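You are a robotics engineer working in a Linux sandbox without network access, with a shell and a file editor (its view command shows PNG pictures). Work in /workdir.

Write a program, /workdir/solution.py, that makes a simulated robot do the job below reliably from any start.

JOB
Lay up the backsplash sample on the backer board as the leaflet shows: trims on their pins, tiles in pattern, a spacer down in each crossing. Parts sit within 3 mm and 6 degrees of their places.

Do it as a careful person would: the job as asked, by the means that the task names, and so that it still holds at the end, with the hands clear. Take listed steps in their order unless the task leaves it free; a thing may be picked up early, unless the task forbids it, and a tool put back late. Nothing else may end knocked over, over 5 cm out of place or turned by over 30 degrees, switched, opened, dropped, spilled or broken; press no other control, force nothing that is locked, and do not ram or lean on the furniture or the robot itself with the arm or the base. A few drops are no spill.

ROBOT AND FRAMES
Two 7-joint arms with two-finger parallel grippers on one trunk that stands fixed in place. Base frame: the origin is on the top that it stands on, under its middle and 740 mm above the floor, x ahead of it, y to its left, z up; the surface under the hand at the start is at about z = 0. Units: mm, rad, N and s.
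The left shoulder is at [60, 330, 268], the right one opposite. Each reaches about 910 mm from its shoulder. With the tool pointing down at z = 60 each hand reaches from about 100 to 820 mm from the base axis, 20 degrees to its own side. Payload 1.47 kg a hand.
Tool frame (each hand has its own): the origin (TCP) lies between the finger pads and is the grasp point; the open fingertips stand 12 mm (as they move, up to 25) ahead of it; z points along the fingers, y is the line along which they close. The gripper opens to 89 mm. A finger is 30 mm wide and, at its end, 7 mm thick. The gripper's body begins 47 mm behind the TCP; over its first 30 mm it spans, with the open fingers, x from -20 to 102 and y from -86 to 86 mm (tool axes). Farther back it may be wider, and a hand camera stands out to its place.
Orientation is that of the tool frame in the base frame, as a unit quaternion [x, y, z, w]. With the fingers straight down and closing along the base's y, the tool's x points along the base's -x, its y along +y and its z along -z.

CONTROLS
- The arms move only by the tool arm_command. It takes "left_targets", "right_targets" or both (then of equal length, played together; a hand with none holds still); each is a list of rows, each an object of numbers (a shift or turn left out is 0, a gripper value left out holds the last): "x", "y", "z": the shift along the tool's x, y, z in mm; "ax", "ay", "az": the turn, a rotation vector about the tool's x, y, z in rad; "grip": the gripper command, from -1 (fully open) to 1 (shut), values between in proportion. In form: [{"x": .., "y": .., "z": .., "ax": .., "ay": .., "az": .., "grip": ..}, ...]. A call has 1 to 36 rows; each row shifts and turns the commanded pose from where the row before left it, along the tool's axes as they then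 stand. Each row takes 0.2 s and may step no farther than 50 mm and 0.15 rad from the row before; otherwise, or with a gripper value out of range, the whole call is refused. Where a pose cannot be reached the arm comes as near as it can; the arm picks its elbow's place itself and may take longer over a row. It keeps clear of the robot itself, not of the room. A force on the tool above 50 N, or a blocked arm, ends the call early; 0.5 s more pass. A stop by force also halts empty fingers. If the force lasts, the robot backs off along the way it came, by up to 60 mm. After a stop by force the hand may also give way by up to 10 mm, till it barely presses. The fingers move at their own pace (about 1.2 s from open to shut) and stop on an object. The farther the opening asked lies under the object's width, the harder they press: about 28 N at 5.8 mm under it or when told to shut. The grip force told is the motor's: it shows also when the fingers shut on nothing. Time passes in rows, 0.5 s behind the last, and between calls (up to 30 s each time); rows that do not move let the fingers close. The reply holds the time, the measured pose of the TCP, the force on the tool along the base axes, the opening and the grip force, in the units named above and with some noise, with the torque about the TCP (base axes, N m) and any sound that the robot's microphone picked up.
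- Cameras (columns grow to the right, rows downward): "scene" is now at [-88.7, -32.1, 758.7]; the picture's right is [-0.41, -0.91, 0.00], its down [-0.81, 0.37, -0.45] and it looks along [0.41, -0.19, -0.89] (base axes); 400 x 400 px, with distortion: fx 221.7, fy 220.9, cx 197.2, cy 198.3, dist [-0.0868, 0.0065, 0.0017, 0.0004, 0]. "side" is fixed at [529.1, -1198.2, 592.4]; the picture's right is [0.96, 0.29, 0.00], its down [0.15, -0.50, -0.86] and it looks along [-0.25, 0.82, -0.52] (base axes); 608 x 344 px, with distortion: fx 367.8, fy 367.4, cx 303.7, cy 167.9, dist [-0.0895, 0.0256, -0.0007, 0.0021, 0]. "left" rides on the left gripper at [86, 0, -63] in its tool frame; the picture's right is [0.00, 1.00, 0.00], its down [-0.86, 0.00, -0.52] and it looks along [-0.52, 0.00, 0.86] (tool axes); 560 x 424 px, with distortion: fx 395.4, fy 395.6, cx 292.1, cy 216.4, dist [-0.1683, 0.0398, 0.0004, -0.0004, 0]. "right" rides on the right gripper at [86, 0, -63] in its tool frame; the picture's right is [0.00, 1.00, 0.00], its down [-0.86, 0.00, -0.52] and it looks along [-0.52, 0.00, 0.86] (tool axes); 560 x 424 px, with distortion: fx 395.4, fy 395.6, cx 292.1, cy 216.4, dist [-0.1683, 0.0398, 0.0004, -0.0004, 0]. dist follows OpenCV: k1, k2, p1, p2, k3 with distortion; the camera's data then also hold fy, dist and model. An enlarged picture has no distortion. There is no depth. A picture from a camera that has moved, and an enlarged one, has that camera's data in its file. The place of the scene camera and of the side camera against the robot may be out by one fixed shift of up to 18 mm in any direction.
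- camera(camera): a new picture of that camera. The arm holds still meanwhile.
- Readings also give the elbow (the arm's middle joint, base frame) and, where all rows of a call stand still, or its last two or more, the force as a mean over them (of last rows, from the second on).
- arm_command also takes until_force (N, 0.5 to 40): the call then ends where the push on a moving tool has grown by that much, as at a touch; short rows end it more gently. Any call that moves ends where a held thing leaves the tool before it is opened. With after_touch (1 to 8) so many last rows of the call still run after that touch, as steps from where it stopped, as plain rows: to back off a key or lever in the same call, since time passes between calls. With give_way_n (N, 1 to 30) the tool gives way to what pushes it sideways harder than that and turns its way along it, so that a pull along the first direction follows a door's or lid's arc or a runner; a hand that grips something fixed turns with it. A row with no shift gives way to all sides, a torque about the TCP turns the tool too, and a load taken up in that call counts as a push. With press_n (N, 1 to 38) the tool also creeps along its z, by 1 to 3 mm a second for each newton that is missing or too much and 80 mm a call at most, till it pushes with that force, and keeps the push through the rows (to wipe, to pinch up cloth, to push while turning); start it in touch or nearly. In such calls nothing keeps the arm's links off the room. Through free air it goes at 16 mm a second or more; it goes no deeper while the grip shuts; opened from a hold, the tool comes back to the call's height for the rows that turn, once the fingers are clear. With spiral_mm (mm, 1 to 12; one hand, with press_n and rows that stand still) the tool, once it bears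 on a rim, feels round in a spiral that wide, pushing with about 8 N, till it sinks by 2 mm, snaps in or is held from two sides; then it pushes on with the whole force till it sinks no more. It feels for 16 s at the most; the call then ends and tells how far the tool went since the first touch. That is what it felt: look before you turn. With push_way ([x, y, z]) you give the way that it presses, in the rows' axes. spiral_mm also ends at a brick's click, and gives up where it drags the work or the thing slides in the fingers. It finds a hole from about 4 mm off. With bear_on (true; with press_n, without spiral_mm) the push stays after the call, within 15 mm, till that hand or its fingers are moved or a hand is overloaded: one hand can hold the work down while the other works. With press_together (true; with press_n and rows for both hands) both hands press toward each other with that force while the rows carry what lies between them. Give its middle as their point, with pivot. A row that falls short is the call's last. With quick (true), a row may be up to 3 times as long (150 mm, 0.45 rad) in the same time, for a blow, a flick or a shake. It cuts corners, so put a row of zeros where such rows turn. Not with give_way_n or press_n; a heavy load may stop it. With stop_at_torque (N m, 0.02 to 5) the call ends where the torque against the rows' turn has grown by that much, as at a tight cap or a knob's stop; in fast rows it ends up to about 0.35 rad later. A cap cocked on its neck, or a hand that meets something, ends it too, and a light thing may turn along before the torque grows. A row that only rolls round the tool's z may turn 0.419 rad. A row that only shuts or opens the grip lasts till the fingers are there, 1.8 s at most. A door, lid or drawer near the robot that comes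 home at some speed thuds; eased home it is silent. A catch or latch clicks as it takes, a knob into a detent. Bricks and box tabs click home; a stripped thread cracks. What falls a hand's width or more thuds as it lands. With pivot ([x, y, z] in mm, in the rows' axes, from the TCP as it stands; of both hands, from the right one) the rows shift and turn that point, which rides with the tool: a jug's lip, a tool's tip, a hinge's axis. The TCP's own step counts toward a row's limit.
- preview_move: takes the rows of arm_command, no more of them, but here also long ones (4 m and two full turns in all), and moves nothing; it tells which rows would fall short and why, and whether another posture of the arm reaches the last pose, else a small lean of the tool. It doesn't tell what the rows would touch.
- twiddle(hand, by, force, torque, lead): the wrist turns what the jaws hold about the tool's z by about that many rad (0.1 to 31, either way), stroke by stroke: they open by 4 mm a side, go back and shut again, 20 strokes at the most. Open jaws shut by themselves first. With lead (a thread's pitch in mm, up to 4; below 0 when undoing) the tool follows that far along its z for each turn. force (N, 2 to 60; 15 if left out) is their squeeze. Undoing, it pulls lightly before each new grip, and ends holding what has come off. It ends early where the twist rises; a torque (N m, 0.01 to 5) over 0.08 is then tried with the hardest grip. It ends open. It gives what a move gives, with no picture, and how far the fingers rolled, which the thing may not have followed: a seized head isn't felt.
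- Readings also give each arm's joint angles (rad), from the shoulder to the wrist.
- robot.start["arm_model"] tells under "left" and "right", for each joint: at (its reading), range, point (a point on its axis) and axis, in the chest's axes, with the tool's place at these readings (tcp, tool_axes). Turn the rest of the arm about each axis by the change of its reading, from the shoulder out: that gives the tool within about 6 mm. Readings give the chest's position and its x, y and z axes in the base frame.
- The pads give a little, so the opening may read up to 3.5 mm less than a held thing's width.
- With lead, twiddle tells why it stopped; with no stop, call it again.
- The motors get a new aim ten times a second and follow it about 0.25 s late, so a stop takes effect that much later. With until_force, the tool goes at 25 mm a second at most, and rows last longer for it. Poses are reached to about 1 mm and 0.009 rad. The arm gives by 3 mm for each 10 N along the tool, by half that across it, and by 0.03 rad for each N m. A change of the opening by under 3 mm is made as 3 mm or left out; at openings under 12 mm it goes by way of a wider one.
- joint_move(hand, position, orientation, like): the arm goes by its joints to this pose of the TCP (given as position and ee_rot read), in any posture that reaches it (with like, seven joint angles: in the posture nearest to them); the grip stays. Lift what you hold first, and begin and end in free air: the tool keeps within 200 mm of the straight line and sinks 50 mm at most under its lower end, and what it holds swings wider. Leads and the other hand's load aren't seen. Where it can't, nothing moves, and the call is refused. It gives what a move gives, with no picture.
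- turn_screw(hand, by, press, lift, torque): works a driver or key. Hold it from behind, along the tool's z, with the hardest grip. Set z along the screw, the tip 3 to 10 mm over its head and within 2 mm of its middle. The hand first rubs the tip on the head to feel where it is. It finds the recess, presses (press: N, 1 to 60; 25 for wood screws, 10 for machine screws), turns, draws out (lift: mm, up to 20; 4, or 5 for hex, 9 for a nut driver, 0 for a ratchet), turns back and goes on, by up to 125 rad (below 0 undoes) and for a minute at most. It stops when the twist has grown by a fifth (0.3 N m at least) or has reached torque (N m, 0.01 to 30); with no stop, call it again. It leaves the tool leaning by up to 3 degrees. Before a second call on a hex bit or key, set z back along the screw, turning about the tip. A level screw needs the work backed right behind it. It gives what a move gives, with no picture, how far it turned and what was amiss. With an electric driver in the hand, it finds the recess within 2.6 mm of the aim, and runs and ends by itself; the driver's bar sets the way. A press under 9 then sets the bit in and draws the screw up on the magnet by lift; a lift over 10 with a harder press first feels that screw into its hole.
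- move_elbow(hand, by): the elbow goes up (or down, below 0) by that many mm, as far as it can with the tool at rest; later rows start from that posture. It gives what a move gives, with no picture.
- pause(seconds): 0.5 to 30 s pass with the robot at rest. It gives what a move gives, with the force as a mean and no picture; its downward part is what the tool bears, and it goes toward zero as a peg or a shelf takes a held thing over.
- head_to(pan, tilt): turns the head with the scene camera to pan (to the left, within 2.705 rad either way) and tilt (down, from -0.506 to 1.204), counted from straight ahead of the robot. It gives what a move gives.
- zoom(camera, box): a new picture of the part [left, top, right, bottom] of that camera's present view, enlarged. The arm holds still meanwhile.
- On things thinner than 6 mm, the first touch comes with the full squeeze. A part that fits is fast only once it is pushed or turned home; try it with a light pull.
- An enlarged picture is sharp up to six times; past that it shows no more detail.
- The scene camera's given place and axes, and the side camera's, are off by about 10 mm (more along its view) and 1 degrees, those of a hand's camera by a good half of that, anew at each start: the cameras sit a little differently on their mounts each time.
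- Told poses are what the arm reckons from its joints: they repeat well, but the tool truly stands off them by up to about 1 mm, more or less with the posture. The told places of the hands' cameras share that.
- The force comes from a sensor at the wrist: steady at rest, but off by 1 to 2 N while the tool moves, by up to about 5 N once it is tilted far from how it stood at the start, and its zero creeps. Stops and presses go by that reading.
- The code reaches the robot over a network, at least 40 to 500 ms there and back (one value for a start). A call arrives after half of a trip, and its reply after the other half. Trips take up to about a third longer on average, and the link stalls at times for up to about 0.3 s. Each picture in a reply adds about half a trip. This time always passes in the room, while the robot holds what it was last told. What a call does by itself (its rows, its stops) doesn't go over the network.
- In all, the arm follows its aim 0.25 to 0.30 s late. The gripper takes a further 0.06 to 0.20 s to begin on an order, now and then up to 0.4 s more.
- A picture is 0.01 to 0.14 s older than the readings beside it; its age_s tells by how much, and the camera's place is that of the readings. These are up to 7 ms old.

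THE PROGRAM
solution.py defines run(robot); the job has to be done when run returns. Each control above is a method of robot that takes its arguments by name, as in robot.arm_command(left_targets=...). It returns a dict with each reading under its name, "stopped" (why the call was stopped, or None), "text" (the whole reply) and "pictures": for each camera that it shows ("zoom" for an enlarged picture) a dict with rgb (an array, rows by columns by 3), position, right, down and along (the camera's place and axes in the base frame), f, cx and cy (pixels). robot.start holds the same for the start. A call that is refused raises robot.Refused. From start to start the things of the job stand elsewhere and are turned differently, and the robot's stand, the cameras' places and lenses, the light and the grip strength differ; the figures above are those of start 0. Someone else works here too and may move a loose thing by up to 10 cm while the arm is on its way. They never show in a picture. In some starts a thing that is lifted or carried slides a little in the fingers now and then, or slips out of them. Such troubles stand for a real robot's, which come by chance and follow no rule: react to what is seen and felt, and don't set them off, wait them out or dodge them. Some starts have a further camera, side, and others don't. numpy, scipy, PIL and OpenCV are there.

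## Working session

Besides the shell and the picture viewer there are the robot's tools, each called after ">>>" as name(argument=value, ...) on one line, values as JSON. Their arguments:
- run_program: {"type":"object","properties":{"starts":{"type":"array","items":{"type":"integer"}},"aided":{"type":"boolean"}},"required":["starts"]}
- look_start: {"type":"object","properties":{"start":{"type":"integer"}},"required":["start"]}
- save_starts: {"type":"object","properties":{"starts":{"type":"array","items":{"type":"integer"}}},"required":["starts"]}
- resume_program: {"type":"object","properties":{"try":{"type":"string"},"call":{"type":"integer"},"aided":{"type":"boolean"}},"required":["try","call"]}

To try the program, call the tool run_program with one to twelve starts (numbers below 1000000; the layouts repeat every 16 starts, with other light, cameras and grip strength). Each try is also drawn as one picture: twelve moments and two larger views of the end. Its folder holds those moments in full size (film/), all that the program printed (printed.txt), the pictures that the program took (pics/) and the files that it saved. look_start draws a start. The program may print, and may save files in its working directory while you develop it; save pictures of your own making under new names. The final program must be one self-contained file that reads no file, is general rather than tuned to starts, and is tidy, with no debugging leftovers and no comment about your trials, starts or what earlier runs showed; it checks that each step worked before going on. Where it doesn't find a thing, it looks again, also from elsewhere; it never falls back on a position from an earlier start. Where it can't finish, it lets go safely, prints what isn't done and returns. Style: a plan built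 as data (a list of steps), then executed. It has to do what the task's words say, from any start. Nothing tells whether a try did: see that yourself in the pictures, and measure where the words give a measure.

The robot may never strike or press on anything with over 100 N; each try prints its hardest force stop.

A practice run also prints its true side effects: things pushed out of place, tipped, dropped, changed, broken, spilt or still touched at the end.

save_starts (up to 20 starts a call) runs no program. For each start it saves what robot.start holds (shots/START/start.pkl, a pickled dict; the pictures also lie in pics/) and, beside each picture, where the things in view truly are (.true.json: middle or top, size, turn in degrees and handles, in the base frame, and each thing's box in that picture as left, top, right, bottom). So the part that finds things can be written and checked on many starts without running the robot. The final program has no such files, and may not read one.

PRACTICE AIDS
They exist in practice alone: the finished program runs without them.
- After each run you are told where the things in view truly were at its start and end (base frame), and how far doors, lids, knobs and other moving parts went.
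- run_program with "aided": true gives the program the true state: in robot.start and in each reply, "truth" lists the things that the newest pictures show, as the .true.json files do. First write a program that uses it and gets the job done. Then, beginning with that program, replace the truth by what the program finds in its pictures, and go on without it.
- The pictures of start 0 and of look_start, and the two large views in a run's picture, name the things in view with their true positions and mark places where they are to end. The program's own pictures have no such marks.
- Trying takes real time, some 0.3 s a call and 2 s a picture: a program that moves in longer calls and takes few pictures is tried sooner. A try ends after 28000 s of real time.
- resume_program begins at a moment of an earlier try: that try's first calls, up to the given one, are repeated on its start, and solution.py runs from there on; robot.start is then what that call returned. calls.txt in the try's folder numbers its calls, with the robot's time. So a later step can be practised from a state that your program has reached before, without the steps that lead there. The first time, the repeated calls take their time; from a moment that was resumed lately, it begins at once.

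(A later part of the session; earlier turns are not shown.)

```bash
cd /workdir && cat src/p6_bench.py
```

```text
# ---------------------------------------------------------------------------- knowing the bench

SURVEY_HEIGHT = 315.0
REACH = 910.0               # parts are looked for up to this far from the arms' bases
LYING_FLAT = spread(8, 8, 0.5, 0.2, 0.2, 8)
PROPPED_UP = spread(8, 8, 3, 5, 4, 8)


class Bench(Mover):
    """Finds the board, the leaflet and the loose parts, and keeps track of them."""

    def __init__(self, robot):
        super().__init__(robot)
        self.board = None
        self.leaflet = None
        self.loose = []
        self.laid = {}              # step: its part's pose in the board's frame
        self.viewpoints = []
        self.cells = None           # points all over the bench round the board
        self.is_table = None        # at which of them the table's wood has been seen
        self.is_surveyed = False

    def low_things(self, but=None):
        solids = [part.solid for part in self.loose if part is not but]
        return solids + self.board_solids(self.board) if self.board is not None else solids

    def board_solids(self, board):
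        laid = [step.kind.body.at(board @ at) for step, at in self.laid.items()]
        return [SLAB.at(board), BATTEN.at(board), *laid]

    def spacer_solids(self):
        laid = [SPACER.body.at(self.board @ at) for step, at in self.laid.items() if step.kind is SPACER]
        return laid + [part.solid for part in self.loose if part.kind.is_spacer]

    def on_board(self, part):
        return SLAB.at(self.board).distance(apply(at_height(level(part.at), 1), part.kind.footprint(-3))).min() == 0

    @staticmethod
    def ground(points, solids):
        """The height of the highest of the solids under each point."""
        middle = points.mean(axis=0)
        reach = norm(points - middle).max() + 40
        return np.max([np.zeros(len(points)),
                       *(solid.top(points) for solid in solids if solid.distance(middle) < reach)], axis=0)

    def resting(self, kind, at, solids):
        """The pose in which a part comes to rest at this place, on the table and the solids."""
        spots = kind.footprint(-2)
        heights = self.ground(apply(level(at), spots), solids)
        if np.ptp(heights) < 1:
            return at_height(level(at), heights.max())
        rise_x, rise_y, z = linprog((0, 0, 1), -(spots + (0, 0, 1)), -heights, bounds=(None, None)).x
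        return at_height(level(at), z) @ twist([0, 0, 0, *np.arctan([rise_y, -rise_x]), 0])

    def screens(self):
        """The tall things that stand in the way of a view."""
        solids = [*HEAD_POST, *(arm.column_shape for arm in self.arms)]
        return solids if self.leaflet is None else [*solids, LEAFLET_SHAPE.at(self.leaflet)]

    # Choosing views.

    def look_at(self, points, height, weights=None, arm=None, yaw=None):
        """Take a picture, from a place not used before, that shows as many of the points as can be."""
        weights = np.ones(len(points)) if weights is None else weights
        points, weights = points[weights > 0], weights[weights > 0]
        yaws = np.arange(12) * PI / 6 if yaw is None else yaw + np.array([-0.6, -0.3, 0, 0.3, 0.6])
        lows, highs = points.min(axis=0) - 250, points.max(axis=0) + 250
        places = lattice(*(np.arange(lows[k], highs[k], height / 6 + 10) for k in (0, 1)), yaws)
        radii = [norm(places[:, :2] - each.base) for each in ([arm] if arm else self.arms)]
        places = places[np.any([(radius > 230) & (radius < 740 - height / 3.3) for radius in radii], axis=0)]
        places = places[places[:, 0] > -80]
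        for used_by, used in self.viewpoints:
            if arm in (None, used_by) and abs(used[2, 3] - height) < 40:
                places = places[(norm(places[:, :2] - used[:2, 3]) > 70)
                                | (np.abs(wrap(places[:, 2] - heading(used))) > 0.7)]
        ahead = np.stack([np.cos(places[:, 2]), np.sin(places[:, 2])], axis=1)
        aside, eyes, drop = ahead[:, ::-1] * (-1, 1), places[:, :2] + 86 * ahead, height + 64
        back = ((eyes * ahead).sum(axis=1)[:, None] - ahead @ points[:, :2].T) / drop
        side = np.abs((eyes * aside).sum(axis=1)[:, None] - aside @ points[:, :2].T) / drop
        worth = np.clip(np.minimum(np.minimum(back * 10, (1 - back) * 6), (0.58 + 0.3 * back - side) * 6), 0, 1)
        routes = []
        for k in np.argsort(worth @ weights)[::-1][:250]:
            hidden = np.any([solid.hides((*eyes[k], drop), points) for solid in self.screens()], axis=0)
            tool = pose(*places[k, :2], height, places[k, 2]) @ FINGERS_DOWN
            routes.append(Route([tool], WIDEST, -(worth[k] * ~hidden) @ weights, arm))
        best = min((route.cost for route in routes), default=0)
        route = self.enter([replace(route, cost=-12 * route.cost / best) for route in routes if route.cost < 0])
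        if route is None:
            return None
        self.viewpoints.append((route.arm, route.stops[0]))
        return route.arm.picture()

    def sweep(self, points, height, weights=None, most=16):
        """Pictures from one place after another till all the points have been seen."""
        weights = np.ones(len(points)) if weights is None else weights.copy()
        for _ in range(most):
            picture = self.look_at(points, height, weights) if weights.max() > 0.05 else None
            if picture is None:
                return
            yield picture
            shown = [picture.shows(points + shift, self.screens()) & (norm(points - picture.eye) < 1.5 * picture.eye[2])
                     for shift in lattice((-25, 25), (-25, 25), (0,))]
            weights *= np.where(np.all(shown, axis=0), 0, np.where(np.any(shown, axis=0), 0.3, 0.93))

    # The board.

    def spot_board(self, picture):
        """The board's rough pose in a picture and how sure that is."""
        view = TopView(picture, BOARD_TOP, 5, self.screens())
        grey = has_hue(view.tones, ((-0.14, 0.11), (-0.14, 0.13))) & view.valid
        seeds = cv2.blur((grey | ~view.valid).astype(np.float32), (31, 31)) > (0.0 if self.laid else 0.8)
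        seeds &= cv2.blur(grey.astype(np.float32), (61, 61)) > 0.1
        found = view.scan(BOARD_PROBES, NOT_WOOD, seeds, np.arange(0, 2 * PI, 0.05), 0.45)
        return found[0] if found else (None, 0)

    def board_points(self, board):
        return apply(board, lattice(np.linspace(-215, 215, 11), np.linspace(-145, 145, 7), (BOARD_TOP,)))

    def find_board(self):
        front = lattice(np.arange(100, 701, 50), np.arange(-600, 601, 50), (0,))
        weights = np.exp(-(norm(front - (330, 0, 0)) / 500) ** 2)
        for picture in itertools.chain(self.sweep(front, SAFE_HEIGHT, weights), self.sweep(front, SAFE_HEIGHT)):
            board, sureness = self.spot_board(picture)
            for _ in range(2):
                if board is not None and sureness < 0.8:
                    picture = self.look_at(self.board_points(board), SAFE_HEIGHT)
                    board, sureness = self.spot_board(picture) if picture else (None, 0)
            if sureness > (0.58 if self.laid else 0.72):
                self.board = board
                return
        raise Setback("the board was not found")

    def fit_board(self, picture, guess, spreads, reach, covers=()):
        """Fit the board together with the parts that are laid on it."""
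        bodies, sketch = self.board_solids(np.eye(4)), BOARD_SKETCH
        for body in bodies[2:]:
            sketch = sketch[body.distance(sketch[:, 0]) > 4.5]
        sketch = np.concatenate([sketch] + [placed_sketch(at, laid.kind.model.sketch)
                                            for laid, at in self.laid.items() if laid.kind is not SPACER])
        solids = [*self.screens(), *(solid.grown(3) for solid in (*covers, *(p.solid for p in self.loose)))]
        return picture.fit(Model(sketch, bodies), guess, spreads, reach, solids, pivot=picture.tool)

    def locate_board(self, picture, guess, spreads, reach):
        """Fit the board from a rough guess, and from others round it if that does not agree well."""
        fits = []
        for shift in sorted(lattice(*[(-1.3 * reach, 0, 1.3 * reach)] * 2, (0,)), key=norm):
            fit = self.fit_board(picture, pose(*shift) @ guess, spreads, reach)
            fits.append(self.fit_board(picture, fit.at, spreads, reach / 2) if fit.support < 0.85 else fit)
            if fits[-1].support > 0.85:
                break
        return max(fits, key=lambda each: each.merit)

    def calibrate(self, arm, views):
        """Work out from pictures of the board how the hand's camera sits, and where the board is."""
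        def errors(change):
            board = self.board @ pose(change[6], change[7], 0, change[8])
            return np.concatenate([picture.errors(match, board, picture.told @ twist(own) @ twist(change[:6]))
                                   for (picture, match), own in zip(views, change[9:].reshape(-1, 6))])

        spreads = np.concatenate([spread(6, 6, 8, 0.6, 0.6, 0.6), (15, 15, 0.05),
                                  *[spread(0.5, 0.5, 0.5, 0.08, 0.08, 0.08)] * len(views)])
        change = settle(errors, spreads, 20)
        arm.mount, arm.board = twist(change[:6]), self.board @ pose(change[6], change[7], 0, change[8])

    def learn_camera(self, arm, views, height, yaws):
        """Add views of the board to an arm's calibration.  Gives their pictures."""
        pictures = []
        for yaw in yaws:
            picture = self.look_at(self.board_points(self.board), height, arm=arm, yaw=yaw)
            if picture is None:
                continue
            pictures.append(picture)
            guess = self.board if arm.board is None else arm.board
            loose = spread(8, 8, 6, 0.8, 0.8, 1.5) / (1 if len(views) < 2 else 2)
            fit = self.locate_board(picture, guess, loose, 16 if len(views) < 2 else 10)
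            if fit.hits < 100 or fit.support < 0.7:
                continue
            face = apply(fit.at, lattice(np.linspace(-170, 170, 25), np.linspace(-80, 100, 13), (BOARD_TOP,)))
            face = face[picture.shows(face, self.screens())]
            if not views and len(face):
                arm.grey = arm.grey + np.median(picture.tones(face), axis=0)
            views.append((picture, fit.match))
            self.calibrate(arm, views)
        return pictures

    def register(self, picture, covers=()):
        """The board's pose as this very picture shows it."""
        fit = self.fit_board(picture, picture.arm.board, spread(1.2, 1.2, 0.8, 0.25, 0.25, 0.4), 3.5, covers)
        if fit.support < 0.4 and fit.match.in_view > 25:
            raise Setback("the board is not where it was")
        return fit.at

    def refind_board(self):
        """Follow the board to where it has been moved, and see whether the leaflet has moved too."""
        before = self.board
        self.find_board()
        self.board = turned_like(self.board, before, PI)
        for height, reach in ((SAFE_HEIGHT, 16), (160, 6)):
            self.add_to_worktop(self.board_points(self.board))
            picture = self.look_at(self.board_points(self.board), height)
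            fit = picture and self.locate_board(picture, self.board, spread(8, 8, 1, 0.2, 0.2, 3), reach)
            if not fit or fit.support < 0.55:
                self.board = before
                raise Setback("the board was not found again")
            self.board = at_height(level(fit.at), 0)
        for arm in self.arms:
            arm.board = self.board @ inverse(before) @ arm.board
        self.find_leaflet(self.active, [])

    # The leaflet.

    def find_leaflet(self, arm, pictures):
        """Find the card's lower edge behind the board; from then on the hands may go low."""
        behind = apply(self.board, lattice(np.arange(-340, 341, 40), (170, 210, 250), (0,)))
        yaws = heading(self.board) + np.arange(-0.4, 0.41, 0.02)
        more = (self.look_at(behind, SAFE_HEIGHT, arm=arm) for _ in range(8))
        fits = []
        for picture in filter(None, itertools.chain(pictures, more)):
            view = TopView(picture, 3, 4, self.screens())
            local = apply(inverse(self.board), view.points)
            seeds = (np.abs(local[..., 0]) < 260) & (np.abs(local[..., 1] - 250) < 110)
            for guess, _ in view.scan(LEAFLET_PROBES, NOT_WOOD, seeds, yaws, 0.5)[:1]:
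                fit = picture.fit(CARD_MODEL, guess, spread(10, 5, 0.3, 0.1, 0.1, 2), 14, self.screens())
                corners = picture.shows(apply(fit.at, lattice((-225, 225), (0,), (0,))), self.screens())
                fits.append((fit.merit * (1 + corners.sum()), fit.at))
                behind = apply(fit.at, lattice(np.linspace(-260, 260, 9), (-30, 30), (0,)))
            if fits and fits[-1][0] > 125:
                break
        if not fits:
            raise Setback("the leaflet was not found")
        self.leaflet = max(fits, key=lambda entry: entry[0])[1]
        self.tall = [*HEAD_POST, CARD.at(self.leaflet), CARD_FOOT.at(self.leaflet)]
        self.add_to_worktop(self.board_points(self.board))

    # The loose parts.

    def surroundings(self, kind, guess):
        """The board and the parts other than the one of this kind at the guess; the latter also by themselves."""
        others = [part for part in self.loose if not part.may_be(kind, guess)]
        others += [Part(step.kind, self.board @ at) for step, at in self.laid.items()]
        return [solid.at(self.board) for solid in (SLAB, BATTEN, *PINS)] + [part.solid for part in others], others

    def sound_fit(self, picture, kind, guess, starts, spreads, known, pinning=3):
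        """The best fit from the starts that is well seen, rests on something and has the kind's colour."""
        solids, others = self.surroundings(kind, guess)
        screens = self.screens() + solids
        twins = [part.solid.grown(1.5).as_backdrop() for part in others if part.kind.upright is kind.upright]
        sight = apply(guess, (0, 0, kind.height)) - picture.eye
        starts = [pose(*sight[:2] * (start - guess)[2, 3] / sight[2]) @ start for start in starts]
        for fit in sorted((picture.fit(kind.model, start, spreads, 7, screens + twins) for start in starts),
                          key=lambda each: abs((each.at - guess)[2, 3]) - each.merit):
            if fit.hits < 18 or fit.pinning < pinning or fit.support < (0.55 if fit.at[2, 3] < 1.5 or known else 0.65):
                continue
            underside = apply(fit.at, kind.footprint(-3))
            sunk = (self.ground(underside, self.board_solids(self.board)) - underside[:, 2]).max()
            afloat = (underside[:, 2] - self.ground(underside, solids)).min()
            if (sunk < (11 if kind is SPACER else 4) and afloat < 4 and tilt(fit.at) < 0.7
                    and (known and kind is not WHITE or self.has_colour(picture, kind, fit.at, screens, known))):
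                return fit
        return None

    def propped_poses(self, kind, guess):
        """Poses in which a part near a guessed place may lean on what is round it."""
        solids = self.surroundings(kind, guess)[0]
        if tilt(guess) > 0.02:
            yield guess
        if np.ptp(self.ground(apply(level(guess), kind.footprint(15)), solids)) > 1:
            rest = self.resting(kind, guess, solids)
            yield rest
            for roll, pitch in ((0.25, 0), (0.5, 0), (0, 0.15), (0.25, 0.15), (0.25, -0.15)):
                middle = at_height(level(guess), max(np.sin([abs(pitch), roll]) @ kind.body.half[:2], rest[2, 3]))
                yield from (middle @ twist([0, 0, 0, side * roll, side * pitch, 0]) for side in (-1, 1))

    def measure_lying(self, picture, kind, guess, known):
        """A part that lies flat near a guess, and how well it shows."""
        def fit_from(changes, **demands):
            starts = [at_height(level(guess), floor) @ change for floor in floors for change in changes]
            return self.sound_fit(picture, kind, guess, starts, LYING_FLAT, known, **demands)

        heights = self.ground(apply(level(guess), kind.footprint(-2)), self.surroundings(kind, guess)[0]).round()
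        floors = {heights.min(), np.median(heights)} if kind.is_spacer else {heights.min()}
        if kind.is_spacer:
            fit = fit_from([pose(yaw=yaw) for yaw in np.arange(0, kind.symmetry, PI / (10 if kind is SPACER else 6))])
        elif known and kind is FALLEN[TRIM]:            # from close above, nothing tells of a shift along it
            fit = fit_from([pose()], pinning=0)
        else:
            fit = fit_from([pose()])
            if fit is None or fit.pinning < 8:          # its ends or sides may lie out of reach
                span = 108 if known and kind is TRIM else 36
                fit = fit_from([pose(y=-9), pose(y=9), *(pose(x) for x in range(-span, span + 1, 12))])
        if fit is None:
            return None, -1
        return Part(kind, at_height(level(fit.at), min(floors, key=lambda z: abs(z - fit.at[2, 3])))), fit.support

    def measure_propped(self, picture, kind, guess, known):
        """A part that leans on something near a guess, and how well it shows."""
        starts = [] if kind.is_spacer else list(self.propped_poses(kind, guess))
        fit = self.sound_fit(picture, kind, guess, starts, PROPPED_UP, known)
        if fit is None and known:       # a glint can lead the free fit astray
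            fit = self.sound_fit(picture, kind, guess, starts[:2], LYING_FLAT, known)
        return (Part(kind, fit.at), fit.support) if fit else (None, -1)

    def measure(self, picture, kind, guess, known):
        """The loose part near a guess, or None.  It counts as fallen or propped only where that clearly shows."""
        kinds = [kind.upright, *(fallen for upright, fallen in FALLEN.items() if upright is kind.upright)]
        best, support = None, -1
        for way, each in itertools.product((self.measure_lying, self.measure_propped), kinds):
            if support < 0.88:
                part, shown = way(picture, each, guess, known)
                if shown > support + 0.12:
                    best, support = part, shown
        return best and replace(best, seen_from=norm(best.at[:3, 3] - picture.eye))

    @staticmethod
    def has_colour(picture, kind, at, solids, known):
        face = apply(at, kind.footprint(-4, kind.height - 14 * kind.is_spacer))
        shown = picture.shows(face, solids)
        if shown.mean() < (0.1 if known else 0.4):
            return False
        tones = picture.tones(face[shown])
        if kind is WHITE:       # the board has its hue, but is darker
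            return has_hue(tones, kind.hue).mean() > 0.6 and (at[2, 3] < 1.5 or tones.mean() > 0.2)
        return has_hue(tones, kind.hue).mean() > 0.25

    def guesses(self, picture):
        """Kinds and rough poses of what looks like parts: on the table, and of lacking kinds on the board."""
        for z, kinds in ((0, KINDS), (15, self.lacking() if self.is_surveyed else ())):
            view = kinds and TopView(picture, z + 10, 2.0, self.screens())
            for kind in kinds:
                for guess in view.guesses(kind):
                    place = guess[:3, 3]
                    from_board = SLAB.at(self.board).distance(place)
                    wanted = from_board < 40 if z else from_board > 0 and norm(self.cells - place).min() < 30
                    if wanted and norm(place - picture.eye) < 1.7 * picture.eye[2]:
                        yield kind, at_height(guess, z + 10 - kind.height if kind is not SPACER else z)

    def is_laid(self, kind, at):
        return any(step.kind.has_shape_of(kind) and apart(at, self.board @ laid) < (18 if step.kind is kind else 8)
                   for step, laid in self.laid.items())

    def note(self, picture, wanted=None):
        """Bring the list of loose parts up to date with a picture, which has to show the wanted part."""
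        shown = picture.shows(self.cells, self.screens() + self.board_solids(self.board))
        self.is_table |= shown & has_hue(picture.tones(self.cells), WOOD_HUE)
        found = []
        for kind, guess in itertools.chain([(wanted.kind, wanted.at)] if wanted else [], self.guesses(picture)):
            if self.is_laid(kind, guess) or any(apart(guess, part.at) < 10 for part in found):
                continue
            fresh = self.measure(picture, kind, guess, wanted is not None and guess is wanted.at)
            if fresh and not (self.is_laid(kind, fresh.at)
                              or any(apart(fresh.at, part.at) < 14 or part.may_be(kind, fresh.at) for part in found)):
                found.append(fresh)
        kind = wanted and wanted.kind
        for part in list(self.loose):
            fresh = [each for each in found if part.may_be(each.kind, each.at)]
            if fresh:
                self.merge(part, fresh[0], part is wanted)
                found.remove(fresh[0])
            elif part is wanted or self.is_gone(picture, part):
                self.loose.remove(part)
        for part in found:
            if not self.on_board(part) or part.kind.upright in self.lacking():
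                self.loose.append(part)
                self.add_to_worktop(apply(part.at, part.kind.footprint(0)))
        if wanted and (wanted not in self.loose or wanted.kind is not kind):
            raise Setback(f"the {kind.name} is not where it was")

    @staticmethod
    def merge(part, fresh, wanted):
        if fresh.kind is GREEN or fresh.seen_from < 220:        # a glint can make green look white from afar
            part.kind = fresh.kind
        is_news = wanted or fresh.seen_from < 1.15 * part.seen_from or apart(fresh.at, part.at) > 5
        if is_news and fresh.kind.fallen_from is part.kind.fallen_from:
            part.at, part.seen_from = turned_like(fresh.at, part.at, part.kind.symmetry), fresh.seen_from

    def is_gone(self, picture, part):
        """Whether the picture has a good view of a part's place, and the part is not there."""
        points = apply(part.at, part.kind.footprint(3, part.kind.height))
        near = norm(part.at[:3, 3] - picture.eye) < min(max(1.1 * part.seen_from, 230), 1.4 * picture.eye[2])
        return (near and picture.shows(points, self.screens() + self.low_things(part)).mean() > 0.9
                and self.measure(picture, part.kind, part.at, False) is None)

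    def open_steps(self):
        return [step for step in PLAN if step not in self.laid]

    def lacking(self):
        needed = [step.kind for step in self.open_steps()]
        have = [part.kind.upright for part in self.loose]
        return [kind for kind in KINDS if have.count(kind) < needed.count(kind)]

    def search(self, kinds, near=None):
        """Look over the bench, first round a place if one is given, till no part of these kinds is lacking."""
        free = np.min([solid.distance(self.cells) for solid in (*self.screens(), SLAB.at(self.board))], axis=0) > 0
        weights = free * np.exp(-(norm(self.cells - self.board[:3, 3]) / 550) ** 2)
        sweeps = [self.sweep(self.cells, height, weights) for height in (SURVEY_HEIGHT, 0.7 * SURVEY_HEIGHT)]
        if near is not None:
            self.viewpoints = []
            around = lattice(np.arange(-120, 121, 30), np.arange(-120, 121, 30), (0,))
            sweeps.insert(0, self.sweep(around[norm(around) < 125] + (*near[:2], 0), 200, most=3))
        pictures = itertools.chain(*sweeps)
        while set(self.lacking()) & set(kinds):
            picture = next(pictures, None)
            if picture is None:
                return
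            self.note(picture)

    def survey(self):
        for arm in self.arms:
            self.withdraw(arm, SAFE_HEIGHT)
        for arm in sorted(self.arms, key=lambda each: -abs(each.polar(each.tool)[1])):
            self.park(arm)
        self.find_board()
        cells = apply(self.board, lattice(np.arange(-600, 601, 40), np.arange(-440, 441, 40), (0,)))
        self.cells = cells[np.min([norm(cells[:, :2] - arm.base) for arm in self.arms], axis=0) < REACH]
        self.is_table = np.zeros(len(self.cells), bool)
        pictures = []
        for arm in sorted(self.arms, key=lambda each: each.polar(self.board)[0]):
            views, outward = [], arm.polar(self.board)[1]
            pictures += self.learn_camera(arm, views, SAFE_HEIGHT, outward + np.array([-1.6, 1.6]))
            if self.leaflet is None:
                self.board = self.board if arm.board is None else arm.board
                self.find_leaflet(arm, list(pictures))
            for height in (160, 230, 160):
                pictures += self.learn_camera(arm, views, height, outward + np.array([2.4, 0.8, -0.8, -2.4]))
                if len(views) > 3:
                    break
            else:
                raise Setback(f"the {arm.side} camera could not be calibrated")
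        for picture in pictures:
            self.note(picture)
        self.search(KINDS)
        self.is_surveyed = True
```

```bash
cd /workdir && cat src/p7_handler.py
```

```text
# ------------------------------------------------------------------------------- handling parts

HOVER_HEIGHT = 15.0         # a held part is lined up this far over its place
SLID = spread(5, 0.4, 2, 0.5, 0.005, 0.5)               # how a part may have shifted between the pads
SPACER_SLID = spread(3, 0.4, 0.02, 0.005, 0.005, 4)
TIPPED = spread(0, 0, 2, 0.5, 5, 0)
DRAG_LEANS = (0, -0.35, 0.35, 0.6, 0.75)


class Handler(Bench):
    """Picks parts up, carries them, sets them down and slides them."""

    def __init__(self, robot):
        super().__init__(robot)
        self.held = None            # the route on which a part is in the fingers
        self.snags = []             # grasps on the way to which a finger met something unseen
        self.variety = 0.0          # grows with each setback, so that other routes get their turn
        self.chance = np.random.default_rng(0)

    def carry_routes(self, part, place=None, plain=False):
        """Ways to pick a part up and, if a place is given, to set it down there."""
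        kind, flat, routes = part.kind, level(part.at), []
        grips = [(kind.shifts[0], kind.leans[0], 12)] if plain else itertools.product(kind.shifts, kind.leans, (12, 6))
        turns = [0] if place is None else np.arange(0, 2 * PI, kind.symmetry)
        tip_height = kind.tip_height + 2.5 * (tilt(part.at) > 0.02)
        for (shift, lean, room), side, turn in itertools.product(grips, range(kind.sides), turns):
            hold = (pose(yaw=2 * PI * side / kind.sides) @ pose(shift, 0, tip_height + 11 * abs(lean))
                    @ FINGERS_DOWN @ pitched(lean) @ pose(z=-fingertip(kind.width)))
            if any(alike(part.at @ hold, snag, 12, 25) for snag in self.snags):
                continue
            stops = [at_height(flat @ hold, LOOK_HEIGHT + flat[2, 3]), part.at @ hold,
                     at_height(flat, CARRY_HEIGHT) @ hold]
            cost = abs(shift) / 10 + 40 * abs(lean) + (12 - room) / 3 + self.variety * self.chance.random()
            if place is not None:
                above = at_height(place @ pose(yaw=turn), CARRY_HEIGHT)
                end = place @ pose(yaw=turn) @ kind.righting
                stops += [above @ hold, raised(end, HOVER_HEIGHT) @ hold, end @ hold]
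                cost += apart(flat, end) / 300 + abs(wrap(heading(above) - heading(flat))) / 3
                if not kind.is_spacer and (end @ hold)[:2, 0] @ (end - self.board)[:2, 3] > 50:
                    cost += 2.5         # from outside, the camera would see the trim in front of the tile's end
            routes.append(Route(stops, kind.width + room, cost, part=part, hold=hold, turn=turn))
        return routes

    def approach(self, parts, routes_for):
        """Bring a hand over one of the parts and look at it closely.  Gives the route on, or None."""
        route = self.enter([route for part in parts for route in routes_for(part)])
        if route is None:
            return None
        for _ in range(4):
            arm, part, viewpoint = route.arm, route.part, route.arm.aim
            self.note(arm.picture(), part)
            route = self.enter(routes_for(part))
            if route is None:
                raise Setback(f"a {part.kind.name} lies otherwise than it seemed")
            if route.arm is arm and alike(arm.aim, viewpoint, 35, 50):
                return route
        raise Setback("no steady way to a part was found")

    def pick_up(self, route):
        arm, part, planned, drop = route.arm, route.part, route.part.at, 28
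        arm.go(raised(route.stops[GRASP], drop))
        self.note(arm.picture(), part)
        if abs((part.at - planned)[2, 3]) < 7:          # from so near, its lean shows less well than before
            part.at = at_height(level(part.at), planned[2, 3]) @ inverse(level(planned)) @ planned
        grasp = part.at @ route.hold
        if not alike(grasp, route.stops[GRASP], 5, 20 if part.kind.is_spacer else 5):
            raise Setback(f"the {part.kind.name} has moved")
        if not alike(raised(grasp, drop), arm.aim, 1, 1):
            arm.go(raised(grasp, drop))
        if arm.feel_down(drop, 5) > 2.5:
            self.snags += [grasp, grasp @ pose(yaw=PI)]
            raise Setback("a finger met something on its way down")
        arm.set_opening(part.kind.width - 7)
        if abs(arm.opening - part.kind.width + 0.5) > 3:
            arm.set_opening(route.opening)
            raise Setback(f"the fingers did not close on the {part.kind.name}")
        route.hold = inverse(part.at) @ at_height(grasp, arm.tool[2, 3])
        self.loose.remove(part)
        self.held = route

    def still_holds(self):
        return self.held is not None and self.held.arm.opening > self.held.part.kind.width - 4.5

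    def check_hold(self):
        if not self.still_holds():
            raise Setback(f"the {self.held.part.kind.name} slipped out")

    def carry(self):
        route = self.held
        route.arm.go(*route.legs[LIFT], *route.legs[CARRY], step=20)
        route.arm.go(*route.legs[HOVER], until_force=10)
        self.check_hold()

    def in_hand(self, picture):
        """Where the held part is.  It counts as tipped between the pads only where that clearly shows."""
        route, kind = self.held, self.held.part.kind
        alike_behind = [solid.grown(2).as_backdrop() for solid in self.spacer_solids() if kind is SPACER]

        def worth(fit):
            return fit.support * (fit.pinning > 6) - apart(fit.at, picture.tool @ inverse(route.hold)) / 300

        def best_fit(slides, pitches, spreads):
            tools = [picture.tool @ pose(z=15) @ pitched(pitch) @ pose(z=-15) for pitch in pitches]
            guesses = [tool @ inverse(route.hold) @ pose(*slide * route.hold[:2, 0])
                       for slide in slides for tool in tools]
            return max((picture.fit(kind.model, guess, spreads, 4, alike_behind, guess @ pose(yaw=heading(route.hold)))
                        for guess in guesses), key=worth)

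        slid = SPACER_SLID if kind is SPACER else SLID
        fit = best_fit((0, -6, 6), (0,), slid)
        if worth(fit) < 0.75:
            tipped = best_fit(range(-32, 33, 8), (0, -0.12, 0.12, -0.25, 0.25), np.maximum(slid, TIPPED))
            fit = tipped if worth(tipped) > worth(fit) + 0.2 else fit
        if worth(fit) < 0.5:
            raise Setback(f"the {kind.name} is not seen between the fingers")
        route.hold = inverse(fit.at) @ picture.tool
        return fit.at

    def let_go(self, part):
        """Open the fingers and draw them off what they held, which is now that loose part."""
        arm = self.held.arm
        arm.set_opening(self.held.part.kind.width + RELEASE)
        self.held = None
        self.loose.append(part)
        arm.go(arm.aim @ pose(z=-24))

    def put_down(self, part, tool):
        """Lower the held part onto whatever is under it, which is expected with the tool at that pose."""
        arm = self.held.arm
        arm.feel_down((arm.aim - tool)[2, 3] + 4, 3, slowly=9)
        self.let_go(part)

    def put_back(self):
        """Return the held part along its way to where it lay."""
        route, arm = self.held, self.held.arm
        way = [route.stops[LIFT], *route.legs[CARRY]]
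        reached = np.argmin([apart(arm.aim, each) + 50 * norm(untwist(inverse(arm.aim) @ each)[3:]) for each in way])
        arm.follow([at_height(arm.aim, way[0][2, 3]), *way[reached::-1]], step=20)
        at = self.resting(route.part.kind, arm.tool @ inverse(route.hold), self.low_things())
        self.put_down(Part(route.part.kind, at), at @ route.hold)

    # Parts that cannot be taken straight to their place.

    def free_spots(self, part, near):
        """Poses where the part has room, the nearest first: on the bare table or, to right a trim, on the board."""
        places, solids = self.cells[self.off_worktop(self.cells) < -35], self.low_things(part) + self.screens()
        if part.kind is FALLEN[TRIM]:
            places = np.vstack([places, apply(self.board, lattice((-60, 0, 60), (0, 30), (BOARD_TOP,)))])
        around = part.kind.footprint(22, 1)
        for place in places[np.argsort(norm(places - near))]:
            for turn in np.arange(0, part.kind.symmetry, PI / 4):
                spot = pose(*place, heading(self.board) + turn)
                has_ground = place[2] > 0 or self.is_table[part.kind.body.at(spot).distance(self.cells) < 32].all()
                if has_ground and all(solid.distance(apply(spot, around)).min() > 0 for solid in solids):
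                    yield spot

    def move_aside(self, parts, onward=None):
        """Take one of the parts to a free spot, from which it can go on to a place if one is given."""
        for part in parts:
            if not self.possible(self.carry_routes(part)):
                continue
            near = (part.at + (part.at if onward is None else onward))[:3, 3] / 2
            for spot in itertools.islice(self.free_spots(part, near), 120):
                if onward is not None and not self.possible(self.carry_routes(Part(part.kind, spot), onward, True)):
                    continue
                route = self.approach([part], lambda each, spot=spot: self.carry_routes(each, spot))
                if route is not None:
                    self.pick_up(route)
                    self.carry()
                    self.put_down(Part(part.kind.upright, spot), route.stops[SEAT])
                    return True
        return False

    def touches(self, part, alongs, leans):
        """Poses, in a part's frame and with their costs, in which shut fingers can press on it."""
        touches = []
        for along, lean, k in itertools.product(alongs, leans, range(24)):
            tip = pose(*apply(part.at, (along, 0, part.kind.height + 3)), heading(part.at) + k * PI / 12)
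            tool = tip @ FINGERS_DOWN @ pitched(lean) @ pose(10 * np.sign(lean), 0, -fingertip(0))
            touches.append((inverse(part.at) @ tool, 8 * abs(lean) + abs(along) / 8 + (k % 6 > 0) / 2))
        return touches

    def drag_routes(self, part, shift, touches):
        """Ways to slide a part under the fingertips.  A spacer follows leaning fingers only sideways."""
        touches = [(touch, cost) for touch, cost in touches
                   if part.kind is not SPACER or abs((part.at @ touch)[:2, 2] @ shift) <= 0.15 * norm(shift)]
        changes = (pose(z=60 if norm(shift) > 14 else 30), pose(), pose(*shift))
        return [Route([change @ part.at @ touch for change in changes], 0,
                      cost + self.variety * self.chance.random(), part=part) for touch, cost in touches]

    @staticmethod
    def drag(route):
        """Slide the route's part from its second stop to its third."""
        arm, (above, start, end) = route.arm, route.stops
        shift = end @ inverse(start)
        arm.go(raised(start, 4))
        arm.feel_down(12, 3)
        arm.follow([arm.aim] * 3 + [shift @ arm.aim] * 2, step=np.clip(apart(start, end) / 3, 1.5, 5),
                   press_n=4, push_way=(-arm.aim[2, :3]).tolist())
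        route.part.at = shift @ route.part.at
        arm.aim = arm.tool
        arm.follow([at_height(arm.aim, above[2, 3])])
        arm.aim = arm.tool

    def slid(self, part, shift):
        """The part as it would lie after sliding that far, or None if it would run into something."""
        at, count, reach = part.at, int(norm(shift) / 8) + 1, norm(shift) + part.kind.body.half[0] + 20
        low, tall = ([solid for solid in solids if solid.distance(at[:3, 3]) < reach]
                     for solids in (self.low_things(part), self.screens()))
        rim = part.kind.footprint(-1 if norm(shift) < 40 else 4, 2)

        def overlaps(frame):
            points = apply(frame, rim)
            return np.array([(solid.top(points) - points[:, 2]).clip(0).sum() for solid in low + tall])

        for _ in range(count):
            moved = pose(*shift / count) @ at
            if (overlaps(moved) > overlaps(at) + 1).any():
                return None
            at = self.resting(part.kind, moved, low)
        return Part(part.kind, at)

    def useful_shifts(self, part, by):
        """Slides of about that length after which a part can be taken, then such as just bring it nearer."""
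        def remoteness(at):
            return apart(at, self.board) + max(min(arm.polar(at)[0] for arm in self.arms), 600)

        shifts = [apply(pose(yaw=heading(part.at) + k * PI / 8), (length, 0, 0))[:2]
                  for length in (16, 30, 45, 70, 100, 150) for k in range(16)]
        nearer, farther = [], []
        for shift in sorted(shifts, key=lambda s: abs(norm(s) - by) + 0.6 * remoteness(pose(*s) @ part.at)):
            short_of_it = self.slid(part, shift) and self.slid(part, 0.75 * shift)
            if not short_of_it or tilt(short_of_it.at) > 0.02:
                continue
            gain = remoteness(part.at) - remoteness(short_of_it.at)
            if not self.possible([replace(route, part=part) for route in self.carry_routes(short_of_it, plain=True)]):
                nearer += [shift] * bool(gain > 30)
            elif gain > 0 or self.on_board(part):
                yield shift
            else:
                farther.append(shift)
        yield from nearer + sorted(farther, key=norm)

    def drag_clear(self, parts, by):
        """Slide one of the parts to where it is easier to take."""
        for part in parts:
            end = max(part.kind.body.half[0] - 15, 0)
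            touches = [touch for touch in self.touches(part, {0, -end, end}, DRAG_LEANS)
                       if self.possible(self.drag_routes(part, (0, 0), [touch]))]
            for shift in self.useful_shifts(part, by) if touches else ():
                route = self.approach([part], lambda each, shift=shift: self.drag_routes(each, shift, touches))
                if route is not None:
                    self.drag(route)
                    part.at = self.resting(part.kind, part.at, self.low_things(part))
                    self.note(route.arm.picture(), part)
                    return True
        return False

    def crowding(self, parts):
        """The other loose parts that lie close to one of these."""
        return [other for other in self.loose if other not in parts
                and any(part.solid.distance(apply(other.at, other.kind.footprint(0, 5))).min() < 20 for part in parts)]

    def fetch(self, kind, place):
        """Pick up a part of the kind and bring it over the place, clearing the board of strays first."""
        for attempt in range(8):
            strays = [part for part in self.loose if self.on_board(part)]
            parts = (strays or [part for part in self.loose if part.kind is kind]
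                     or [part for part in self.loose if part.kind.upright is kind])
            in_the_way = len(strays) > 1 or any(part.kind is not kind for part in parts)
            route = None if in_the_way else self.approach(parts, lambda part: self.carry_routes(part, place))
            if route is not None:
                self.pick_up(route)
                self.carry()
                return
            if not (self.move_aside(parts, None if in_the_way else place)
                    or self.drag_clear(parts, min(25 + 20 * attempt, 70)) or self.move_aside(self.crowding(parts))):
                break
        self.loose = [part for part in self.loose if part not in parts]      # they have to be looked for afresh
        raise Setback(f"no {kind.name} can be brought to its place")
```

```bash
cd /workdir && cat src/p8_job.py; cat dev/leaflet_when.py dev/leaflet_eval.py /tmp/lw.py
```

```text
# -------------------------------------------------------------------------------------- the job

ATTEMPTS = 10
ON_BOARD = spread(3, 3, 0.02, 0.01, 0.01, 3)
ALLOWED = 2.4               # the misfit at which a part no longer counts as laid
# Try by try: the misfit that a tile may keep, and how much farther the finger goes because it gives.
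SLIDES = ((1.0, 0.4), (1.1, 0.9), (1.2, 0.9), (1.3, 1.4), (1.6, 1.8), (2.0, 2.2), (np.inf, 0))
# Openings, turns of the hand and costs: a tile is pushed by the back of a finger, or by the sides of both.
PUSHES = ((14, (0, PI), 0), (0, (0, PI), 1), *((opening, (-PI / 2, PI / 2), 3) for opening in (72, 52, 32)))
PECKS = ((0, 0), (0, 0), (1, 0), (-1, 0), (0, 1), (0, -1), (1, 1), (-1, -1), (1, -1), (-1, 1))


class Job(Handler):
    """Lays the parts on the board and checks them there."""

    def target(self, step):
        """Where the step's part is to be set down, in the board's frame."""
        if step.kind is not SPACER:
            return pose(y=step.lead) @ step.place
        corners = np.vstack([apply(at, lattice(*((-half, half) for half in laid.kind.body.half[:2]), (0,)))
                             for laid, at in self.laid.items() if laid.lead])
        nearest = np.sort(corners[np.argsort(norm(corners - step.place[:3, 3]))[:4]], axis=0)
        return pose(*nearest[1:3].mean(axis=0))         # the middle of what the four tiles leave open

    def line_up(self, place):
        """The tool pose that puts the held part at the place, from pictures that show part and board."""
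        arm, kind = self.held.arm, self.held.part.kind
        for _ in range(3):
            picture = arm.picture()
            at = self.in_hand(picture)
            board = self.register(picture, [kind.body.at(at)])
            seen = inverse(board) @ at
            seen = level(seen) if tilt(seen) < 0.035 else seen
            board = level(board)
            goal = board @ place @ pose(yaw=self.held.turn) @ inverse(seen) @ inverse(board) @ picture.tool
            if tilt(goal) > tilt(self.held.stops[SEAT]) + 0.36 or apart(goal, picture.tool) > 40:
                raise Setback(f"the {kind.name} has slid too far in the fingers")
            if alike(raised(goal, HOVER_HEIGHT), picture.tool, 3, 2):
                break
            arm.go(raised(goal, HOVER_HEIGHT))
        return goal

    def seat(self, step, place):
        """Lower the held part till it is down, starting afresh whenever it lands on something."""
        arm = self.held.arm
        inward = -2.5 * np.sign(step.x) * (step.lead > 0)        # keeps a tile off the trim beside it
        for x, y in PECKS:
            goal = self.line_up(place)
            start = pose(*self.board[:2, :2] @ (x + inward, y), HOVER_HEIGHT - 3) @ goal
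            arm.go_exactly(start)
            short = arm.feel_down(HOVER_HEIGHT, 4 if step.lead else 7)
            self.check_hold()
            if short < 7:
                break
            arm.go(raised(arm.aim, 5), raised(goal, HOVER_HEIGHT))
        else:
            raise Setback(f"the {step.kind.name} does not go down")
        if step.lead:
            arm.go_exactly(at_height(goal, arm.tool[2, 3] + 0.5))

    def fit_on_board(self, picture, model, at, board, but=None):
        """Fit a part near a pose in the board's frame, minding what stands in front of it."""
        solids = [step.kind.body.at(board @ laid) for step, laid in self.laid.items() if step is not but]
        solids += [part.solid for part in self.loose if apart(part.at, board @ at) > 10]
        solids = [solid.grown(1.5) for solid in (BATTEN.at(board), *solids)] + self.screens()
        fits = []
        for x, y in ((0, 0), (6, 0), (-6, 0), (0, 6), (0, -6)):
            fits.append(picture.fit(model, board @ pose(x, y) @ at_height(at, BOARD_TOP), ON_BOARD, 4, solids))
            if fits[0].support > 0.85:
                break
        return max(fits, key=lambda fit: fit.merit - 4 * (fit is not fits[0]))

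    def model_between_joints(self, kind, at):
        """The model for a close view: a coloured tile's edges also show against the dark of a closed joint."""
        if kind not in (GREEN, LINER) or not self.laid:
            return kind.model
        sketch = kind.model.sketch.copy()
        gaps = [step.kind.body.at(laid).distance(apply(at, sketch[:, 0])) for step, laid in self.laid.items()]
        sketch[np.min(gaps, axis=0) < JOINT + 3, 4] += 0.4
        return Model(sketch)

    def gauge(self, picture, part, pinning=0):
        """Measure a part that lies on the board.  Gives its pose in the board's frame, and that frame."""
        board, at = self.register(picture), inverse(self.board) @ part.at
        fit = self.fit_on_board(picture, self.model_between_joints(part.kind, at), at, board)
        if fit.support < 0.55 or fit.pinning < pinning:
            raise Setback(f"the {part.kind.name} does not lie where it was put")
        at = at_height(level(inverse(board) @ fit.at), BOARD_TOP)
        part.at = self.board @ at
        return at, level(board)

    def close_view(self, step):
        """A picture from straight over a part's inner end, where its height does not distort the measure."""
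        routes, half = [], step.kind.body.half[0] * (step.lead > 0)
        for end in (-np.sign(step.x),) if step.x else (-1, 1):
            for yaw, back, cost in ((PI * (end < 0), 68, 0), (PI / 2, 45, 2), (-PI / 2, 45, 2)):
                tool = self.board @ pose(step.x + half * end, step.y, 78, yaw) @ pose(-back) @ FINGERS_DOWN
                routes.append(Route([tool], self.active.opening, cost + self.variety * self.chance.random()))
        route = self.enter(routes)
        if route is None:
            raise Setback(f"there is no view of the {step.name}")
        return route.arm.picture()

    def push_home(self, step, part, at, board):
        """Square a tile and close its joint by pushing it from behind.  Tells whether there was room for that."""
        def tool(y, lift, opening, turn):
            y += step.kind.width / 2 + (FINGER_WIDTH / 2 if turn % PI else opening / 2 + FINGER_THICKNESS)
            z = BOARD_TOP + 3 + lift + fingertip(opening)
            return at_height(board @ pose(at[0, 3], y, 0, turn), z) @ FINGERS_DOWN

        way = ((at[1, 3] + 5, 20), (at[1, 3] + 5, 0), (step.y + 3, 0))
        route = self.enter([Route([tool(y, lift, opening, turn) for y, lift in way], opening, cost, part=part)
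                            for opening, turns, cost in PUSHES for turn in turns])
        if route is None:
            return False
        arm = route.arm
        if arm.feel_down(20, 5) > 2:
            raise Setback("a finger met something on its way down")
        arm.follow([route.stops[2]], step=3, until_force=6)
        left = 2
        for _ in range(5):
            part.at = self.board @ pose(at[0, 3], step.y + left, BOARD_TOP)
            left = self.gauge(arm.picture(), part)[0][1, 3] - step.y
            if left < 0.5:
                break
            arm.follow([pose(*self.board[:2, 1] * -0.9 * left) @ arm.aim], step=2, until_force=6)
            left *= 0.2
        part.at = self.board @ pose(at[0, 3], step.y + left, BOARD_TOP)
        back = pose(*self.board[:2, 1] * 3) @ arm.aim
        arm.go(back, raised(back, 35))
        return True

    def true_up(self, step, part):
        """Slide a tile under a fingertip till it measures right.  Gives its last measure."""
        is_outermost = not any(other.x == step.x and other.y > step.y for other in self.laid)
        is_screened = self.is_screened(step)
        for tolerance, overshoot in SLIDES:
            at, board = self.gauge(self.close_view(step), part, pinning=2 if is_screened else 5)
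            if self.misfit(step, at) < tolerance + 0.7 * is_screened:
                return at
            if at[1, 3] - step.y > 4 and self.push_home(step, part, at, board):
                continue
            askew = abs(wrap(heading(at))) > 0.02
            lead = 7.5 * (askew and is_outermost and overshoot < 1.5)       # drawn out, it can be squared again
            points = lattice((-36, 36) if askew and not lead else (0,), (0,), (0,))
            errors = apply(step.place, points + (0, lead, 0)) - apply(at, points)
            worst = norm(errors).argmax()
            shift = self.board[:2, :2] @ (errors + overshoot * unit(errors))[worst, :2]
            route = self.enter(self.drag_routes(part, shift, self.touches(part, points[worst, :1], DRAG_LEANS)))
            if route is None:
                return at
            self.drag(route)

    @staticmethod
    def misfit(step, at):
        """How far a part is off its place: the larger of its shift in mm and its turn in degrees."""
        turn = np.degrees(wrap(heading(at) - step.yaw, step.kind.symmetry))
        if step.kind is SPACER:         # the tiles hold it more closely than it can be measured
            return max(apart(at, step.place) / 1.6, abs(turn) / 2.5)
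        return max(apart(at, step.place), abs(turn))

    def is_set_down(self, step, part):
        """Whether the part lies flat on the board at the step's place, or square and straight in front of it."""
        at = inverse(self.board) @ part.at
        lead = np.clip(at[1, 3] - step.y, 0, 2 * step.lead)
        return (part.kind is step.kind and abs(at[2, 3] - BOARD_TOP) < 2 and tilt(at) < 0.02
                and self.misfit(step, pose(y=-lead) @ at) < (7 if step.lead else 3.5))

    def finish(self, step, part, picture):
        """Measure a part that is set down and bring a tile home; then it counts as laid."""
        part.at = turned_like(part.at, self.board @ step.place, step.kind.symmetry)
        at, board = self.gauge(picture, part)
        if step.lead and self.is_set_down(step, part):
            if at[1, 3] - step.y > 5:
                self.push_home(step, part, at, board)
            at = self.true_up(step, part)
        if self.misfit(step, at) > ALLOWED:
            raise Setback(f"the {step.name} is off its place")
        self.loose.remove(part)
        self.laid[step] = at

    def lay(self, step):
        for part in self.loose:
            if self.variety < 3 and self.is_set_down(step, part):
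                self.finish(step, part, self.close_view(step))
                return
        place = self.target(step)
        self.fetch(step.kind, self.board @ place)
        self.seat(step, place)
        part = Part(step.kind, self.board @ place)
        self.let_go(part)
        self.finish(step, part, self.active.picture())

    def is_screened(self, step):
        """Whether a spacer hides part of the step's tile, so that it is measured less well."""
        return any(spacer.adjoins(step) for spacer in self.laid)

    def doubtful_steps(self):
        """The steps whose parts lie poorly, or look shifted in a picture of the board and right in none."""
        self.viewpoints, doubted, cleared = [], set(), set()
        for picture in self.sweep(apply(self.board, [at[:3, 3] for at in self.laid.values()]), 170, most=4):
            board = self.register(picture)
            self.note(picture)
            for step, at in self.laid.items():
                fit = self.fit_on_board(picture, step.kind.model, at, board, but=step)
                is_screened = self.is_screened(step)
                limit = max(2.6 if is_screened else 2.2, self.misfit(step, at) + 0.7)
                shifted = self.misfit(step, inverse(board) @ fit.at) > limit and (fit.pinning > 3 or not is_screened)
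                if fit.support < 0.4 or shifted:
                    doubted.update([step] * (fit.match.in_view > 30))
                elif fit.hits > 20 and fit.pinning > 3:
                    cleared.add(step)
        poor = {step for step, at in self.laid.items()
                if step.lead and self.misfit(step, at) > 1.4 and not self.is_screened(step)}
        return (doubted - cleared) | poor

    def look_over(self, suspects=()):
        """Check what is laid and not covered, the suspects from close by.  A tile that has shifted is slid back."""
        try:
            doubtful = self.doubtful_steps()
        except Setback:
            self.refind_board()
            doubtful = self.doubtful_steps()
        for step in sorted(doubtful.union(suspects), key=PLAN.index):
            part = Part(step.kind, self.board @ self.laid[step])
            over_it = apply(part.at, step.kind.footprint(0, step.kind.height + 3))
            if all(other.solid.distance(over_it).min() > 4 for other in self.loose):
                del self.laid[step]
                self.loose.append(part)
                self.finish(step, part, self.close_view(step))

    def empty_hand(self):
        """Let go of whatever is held, at a safe place, and lift the hand."""
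        if self.still_holds():
            self.put_back()
        self.held = None
        if self.active is not None:
            self.withdraw(self.active)

    def recover(self, step):
        """After a setback: free the hand, check the board and find the part for the step again."""
        near = self.active.tool[:3, 3]
        self.empty_hand()
        self.search([step.kind], near)
        if self.laid:
            self.look_over([laid for laid in self.laid if self.variety and step.adjoins(laid)])

    def work(self):
        """Do the first open step of the plan till none is left, trying each again after setbacks."""
        setbacks, troubled = dict.fromkeys(PLAN, 0), False
        while self.open_steps():
            step = self.open_steps()[0]
            self.variety, self.dead_ends = setbacks[step] // 2 * 2.0, []
            try:
                if not self.is_surveyed:
                    self.survey()
                elif troubled:
                    self.recover(step)
                else:
                    self.lay(step)
                    if setbacks[step]:          # what fell may have moved or hidden other parts
                        self.search(KINDS)
                    if step.then_check:
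                        self.look_over()
                    self.snags = []
                troubled = False
            except Setback:
                setbacks[step] += 1
                if setbacks[step] == ATTEMPTS:
                    raise
                troubled = True

    def stand_clear(self):
        try:
            self.empty_hand()
        except Setback as setback:
            print(f"While letting go: {setback}.")
        if self.active is not None:
            self.park(self.active)


def run(robot):
    job = Job(robot)
    try:
        job.work()
    except Exception as trouble:        # whatever it is, the hand has to be freed
        print(f"Stopped: {trouble}.")
    job.stand_clear()
    missing = [step.name for step in job.open_steps()]
    print("Not done: " + "; ".join(missing) if missing else "The sample is laid up.")
import sys,os; sys.path.insert(0,'/workdir/dev')
from util import *
for run in sys.argv[1:]:
    S=load(run); out=[]
    for s in S:
        if s['leaflet'] is None or s['n']<8: continue
        b,pic=restore(s,calib=dict([x for x in S if x['side']==s['side']][-1]))
        if pic.shows(apply(b.leaflet,CARD_MODEL.sketch[:,0])).sum()<20: continue
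        f=pic.fit(CARD_MODEL,b.leaflet,spread(10,5,0.3,0.1,0.1,2),14)
        rel=inverse(b.leaflet)@f.at
        if f.hits>20 and f.support>0.7: out.append(f"#{s['n']} t{s['t']:.0f} {rel[0,3] if f.pinning>5 else np.nan:.0f},{rel[1,3]:.0f},{np.degrees(heading(rel)):.1f}")
    print(run,P(S[-1]['leaflet']),' | '.join(out))
"""Has the leaflet moved during a run?  Early against late fits."""
import sys,os; sys.path.insert(0,'/workdir/dev')
from util import *
from multiprocessing import Pool
cv2.setNumThreads(1)
def one(d):
    S=load(d); R=[]
    for s in S:
        if s['leaflet'] is None or s['n']<8 or s['tool'][2,3]<95: continue
        b,pic=restore(s,calib=dict([x for x in S if x['side']==s['side']][-1]))
        if pic.shows(apply(b.leaflet,CARD_MODEL.sketch[:,0])).sum()<20: continue
        f=pic.fit(CARD_MODEL,b.leaflet,spread(10,5,0.3,0.1,0.1,2),14)
        rel=inverse(b.leaflet)@f.at
        if f.hits>20 and f.support>0.7: R.append((s['t'],rel[0,3] if f.pinning>5 else np.nan,rel[1,3],np.degrees(heading(rel))))
    R=np.array(R); 
    if len(R)<4: return d[-12:]+' few'
    e,l=R[R[:,0]<130],R[R[:,0]>0.75*R[-1,0]]
    return f"{d[-12:]} last t {R[-1,0]:.0f}/{S[-1]['t']:.0f} n {len(e)},{len(l)} change {np.nanmedian(l[:,1:],axis=0)-np.nanmedian(e[:,1:],axis=0)}"
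import warnings; warnings.simplefilter('ignore')
runs=[d for p in sys.argv[1:] for d in sorted(glob.glob(f'/workdir/runs/{p}_*')) if os.path.exists(d+'/pics.pkl')]
with Pool(2) as p: print('\n'.join(p.map(one,runs,1)))
import sys,os; sys.path.insert(0,'/workdir/dev')
from util import *
for run in sys.argv[1:]:
    S=load(run); out=[]
    for s in S:
        if s['leaflet'] is None or s['n']<8: continue
        b,pic=restore(s,calib=dict([x for x in S if x['side']==s['side']][-1]))
        if pic.shows(apply(b.leaflet,CARD_MODEL.sketch[:,0])).sum()<5: continue
        f=pic.fit(CARD_MODEL,b.leaflet,spread(10,5,0.3,0.1,0.1,2),14)
        rel=inverse(b.leaflet)@f.at; mx=f.match.points[:,0].mean() if len(f.match.points) else 0
        if f.hits>4 and f.support>0.7: out.append(f"#{s['n']} t{s['t']:.0f} n{f.hits} x{mx:.0f}:{apply(rel,(mx,0,0))[1]:.0f}")
    print(run,P(S[-1]['leaflet']),' | '.join(out))
```

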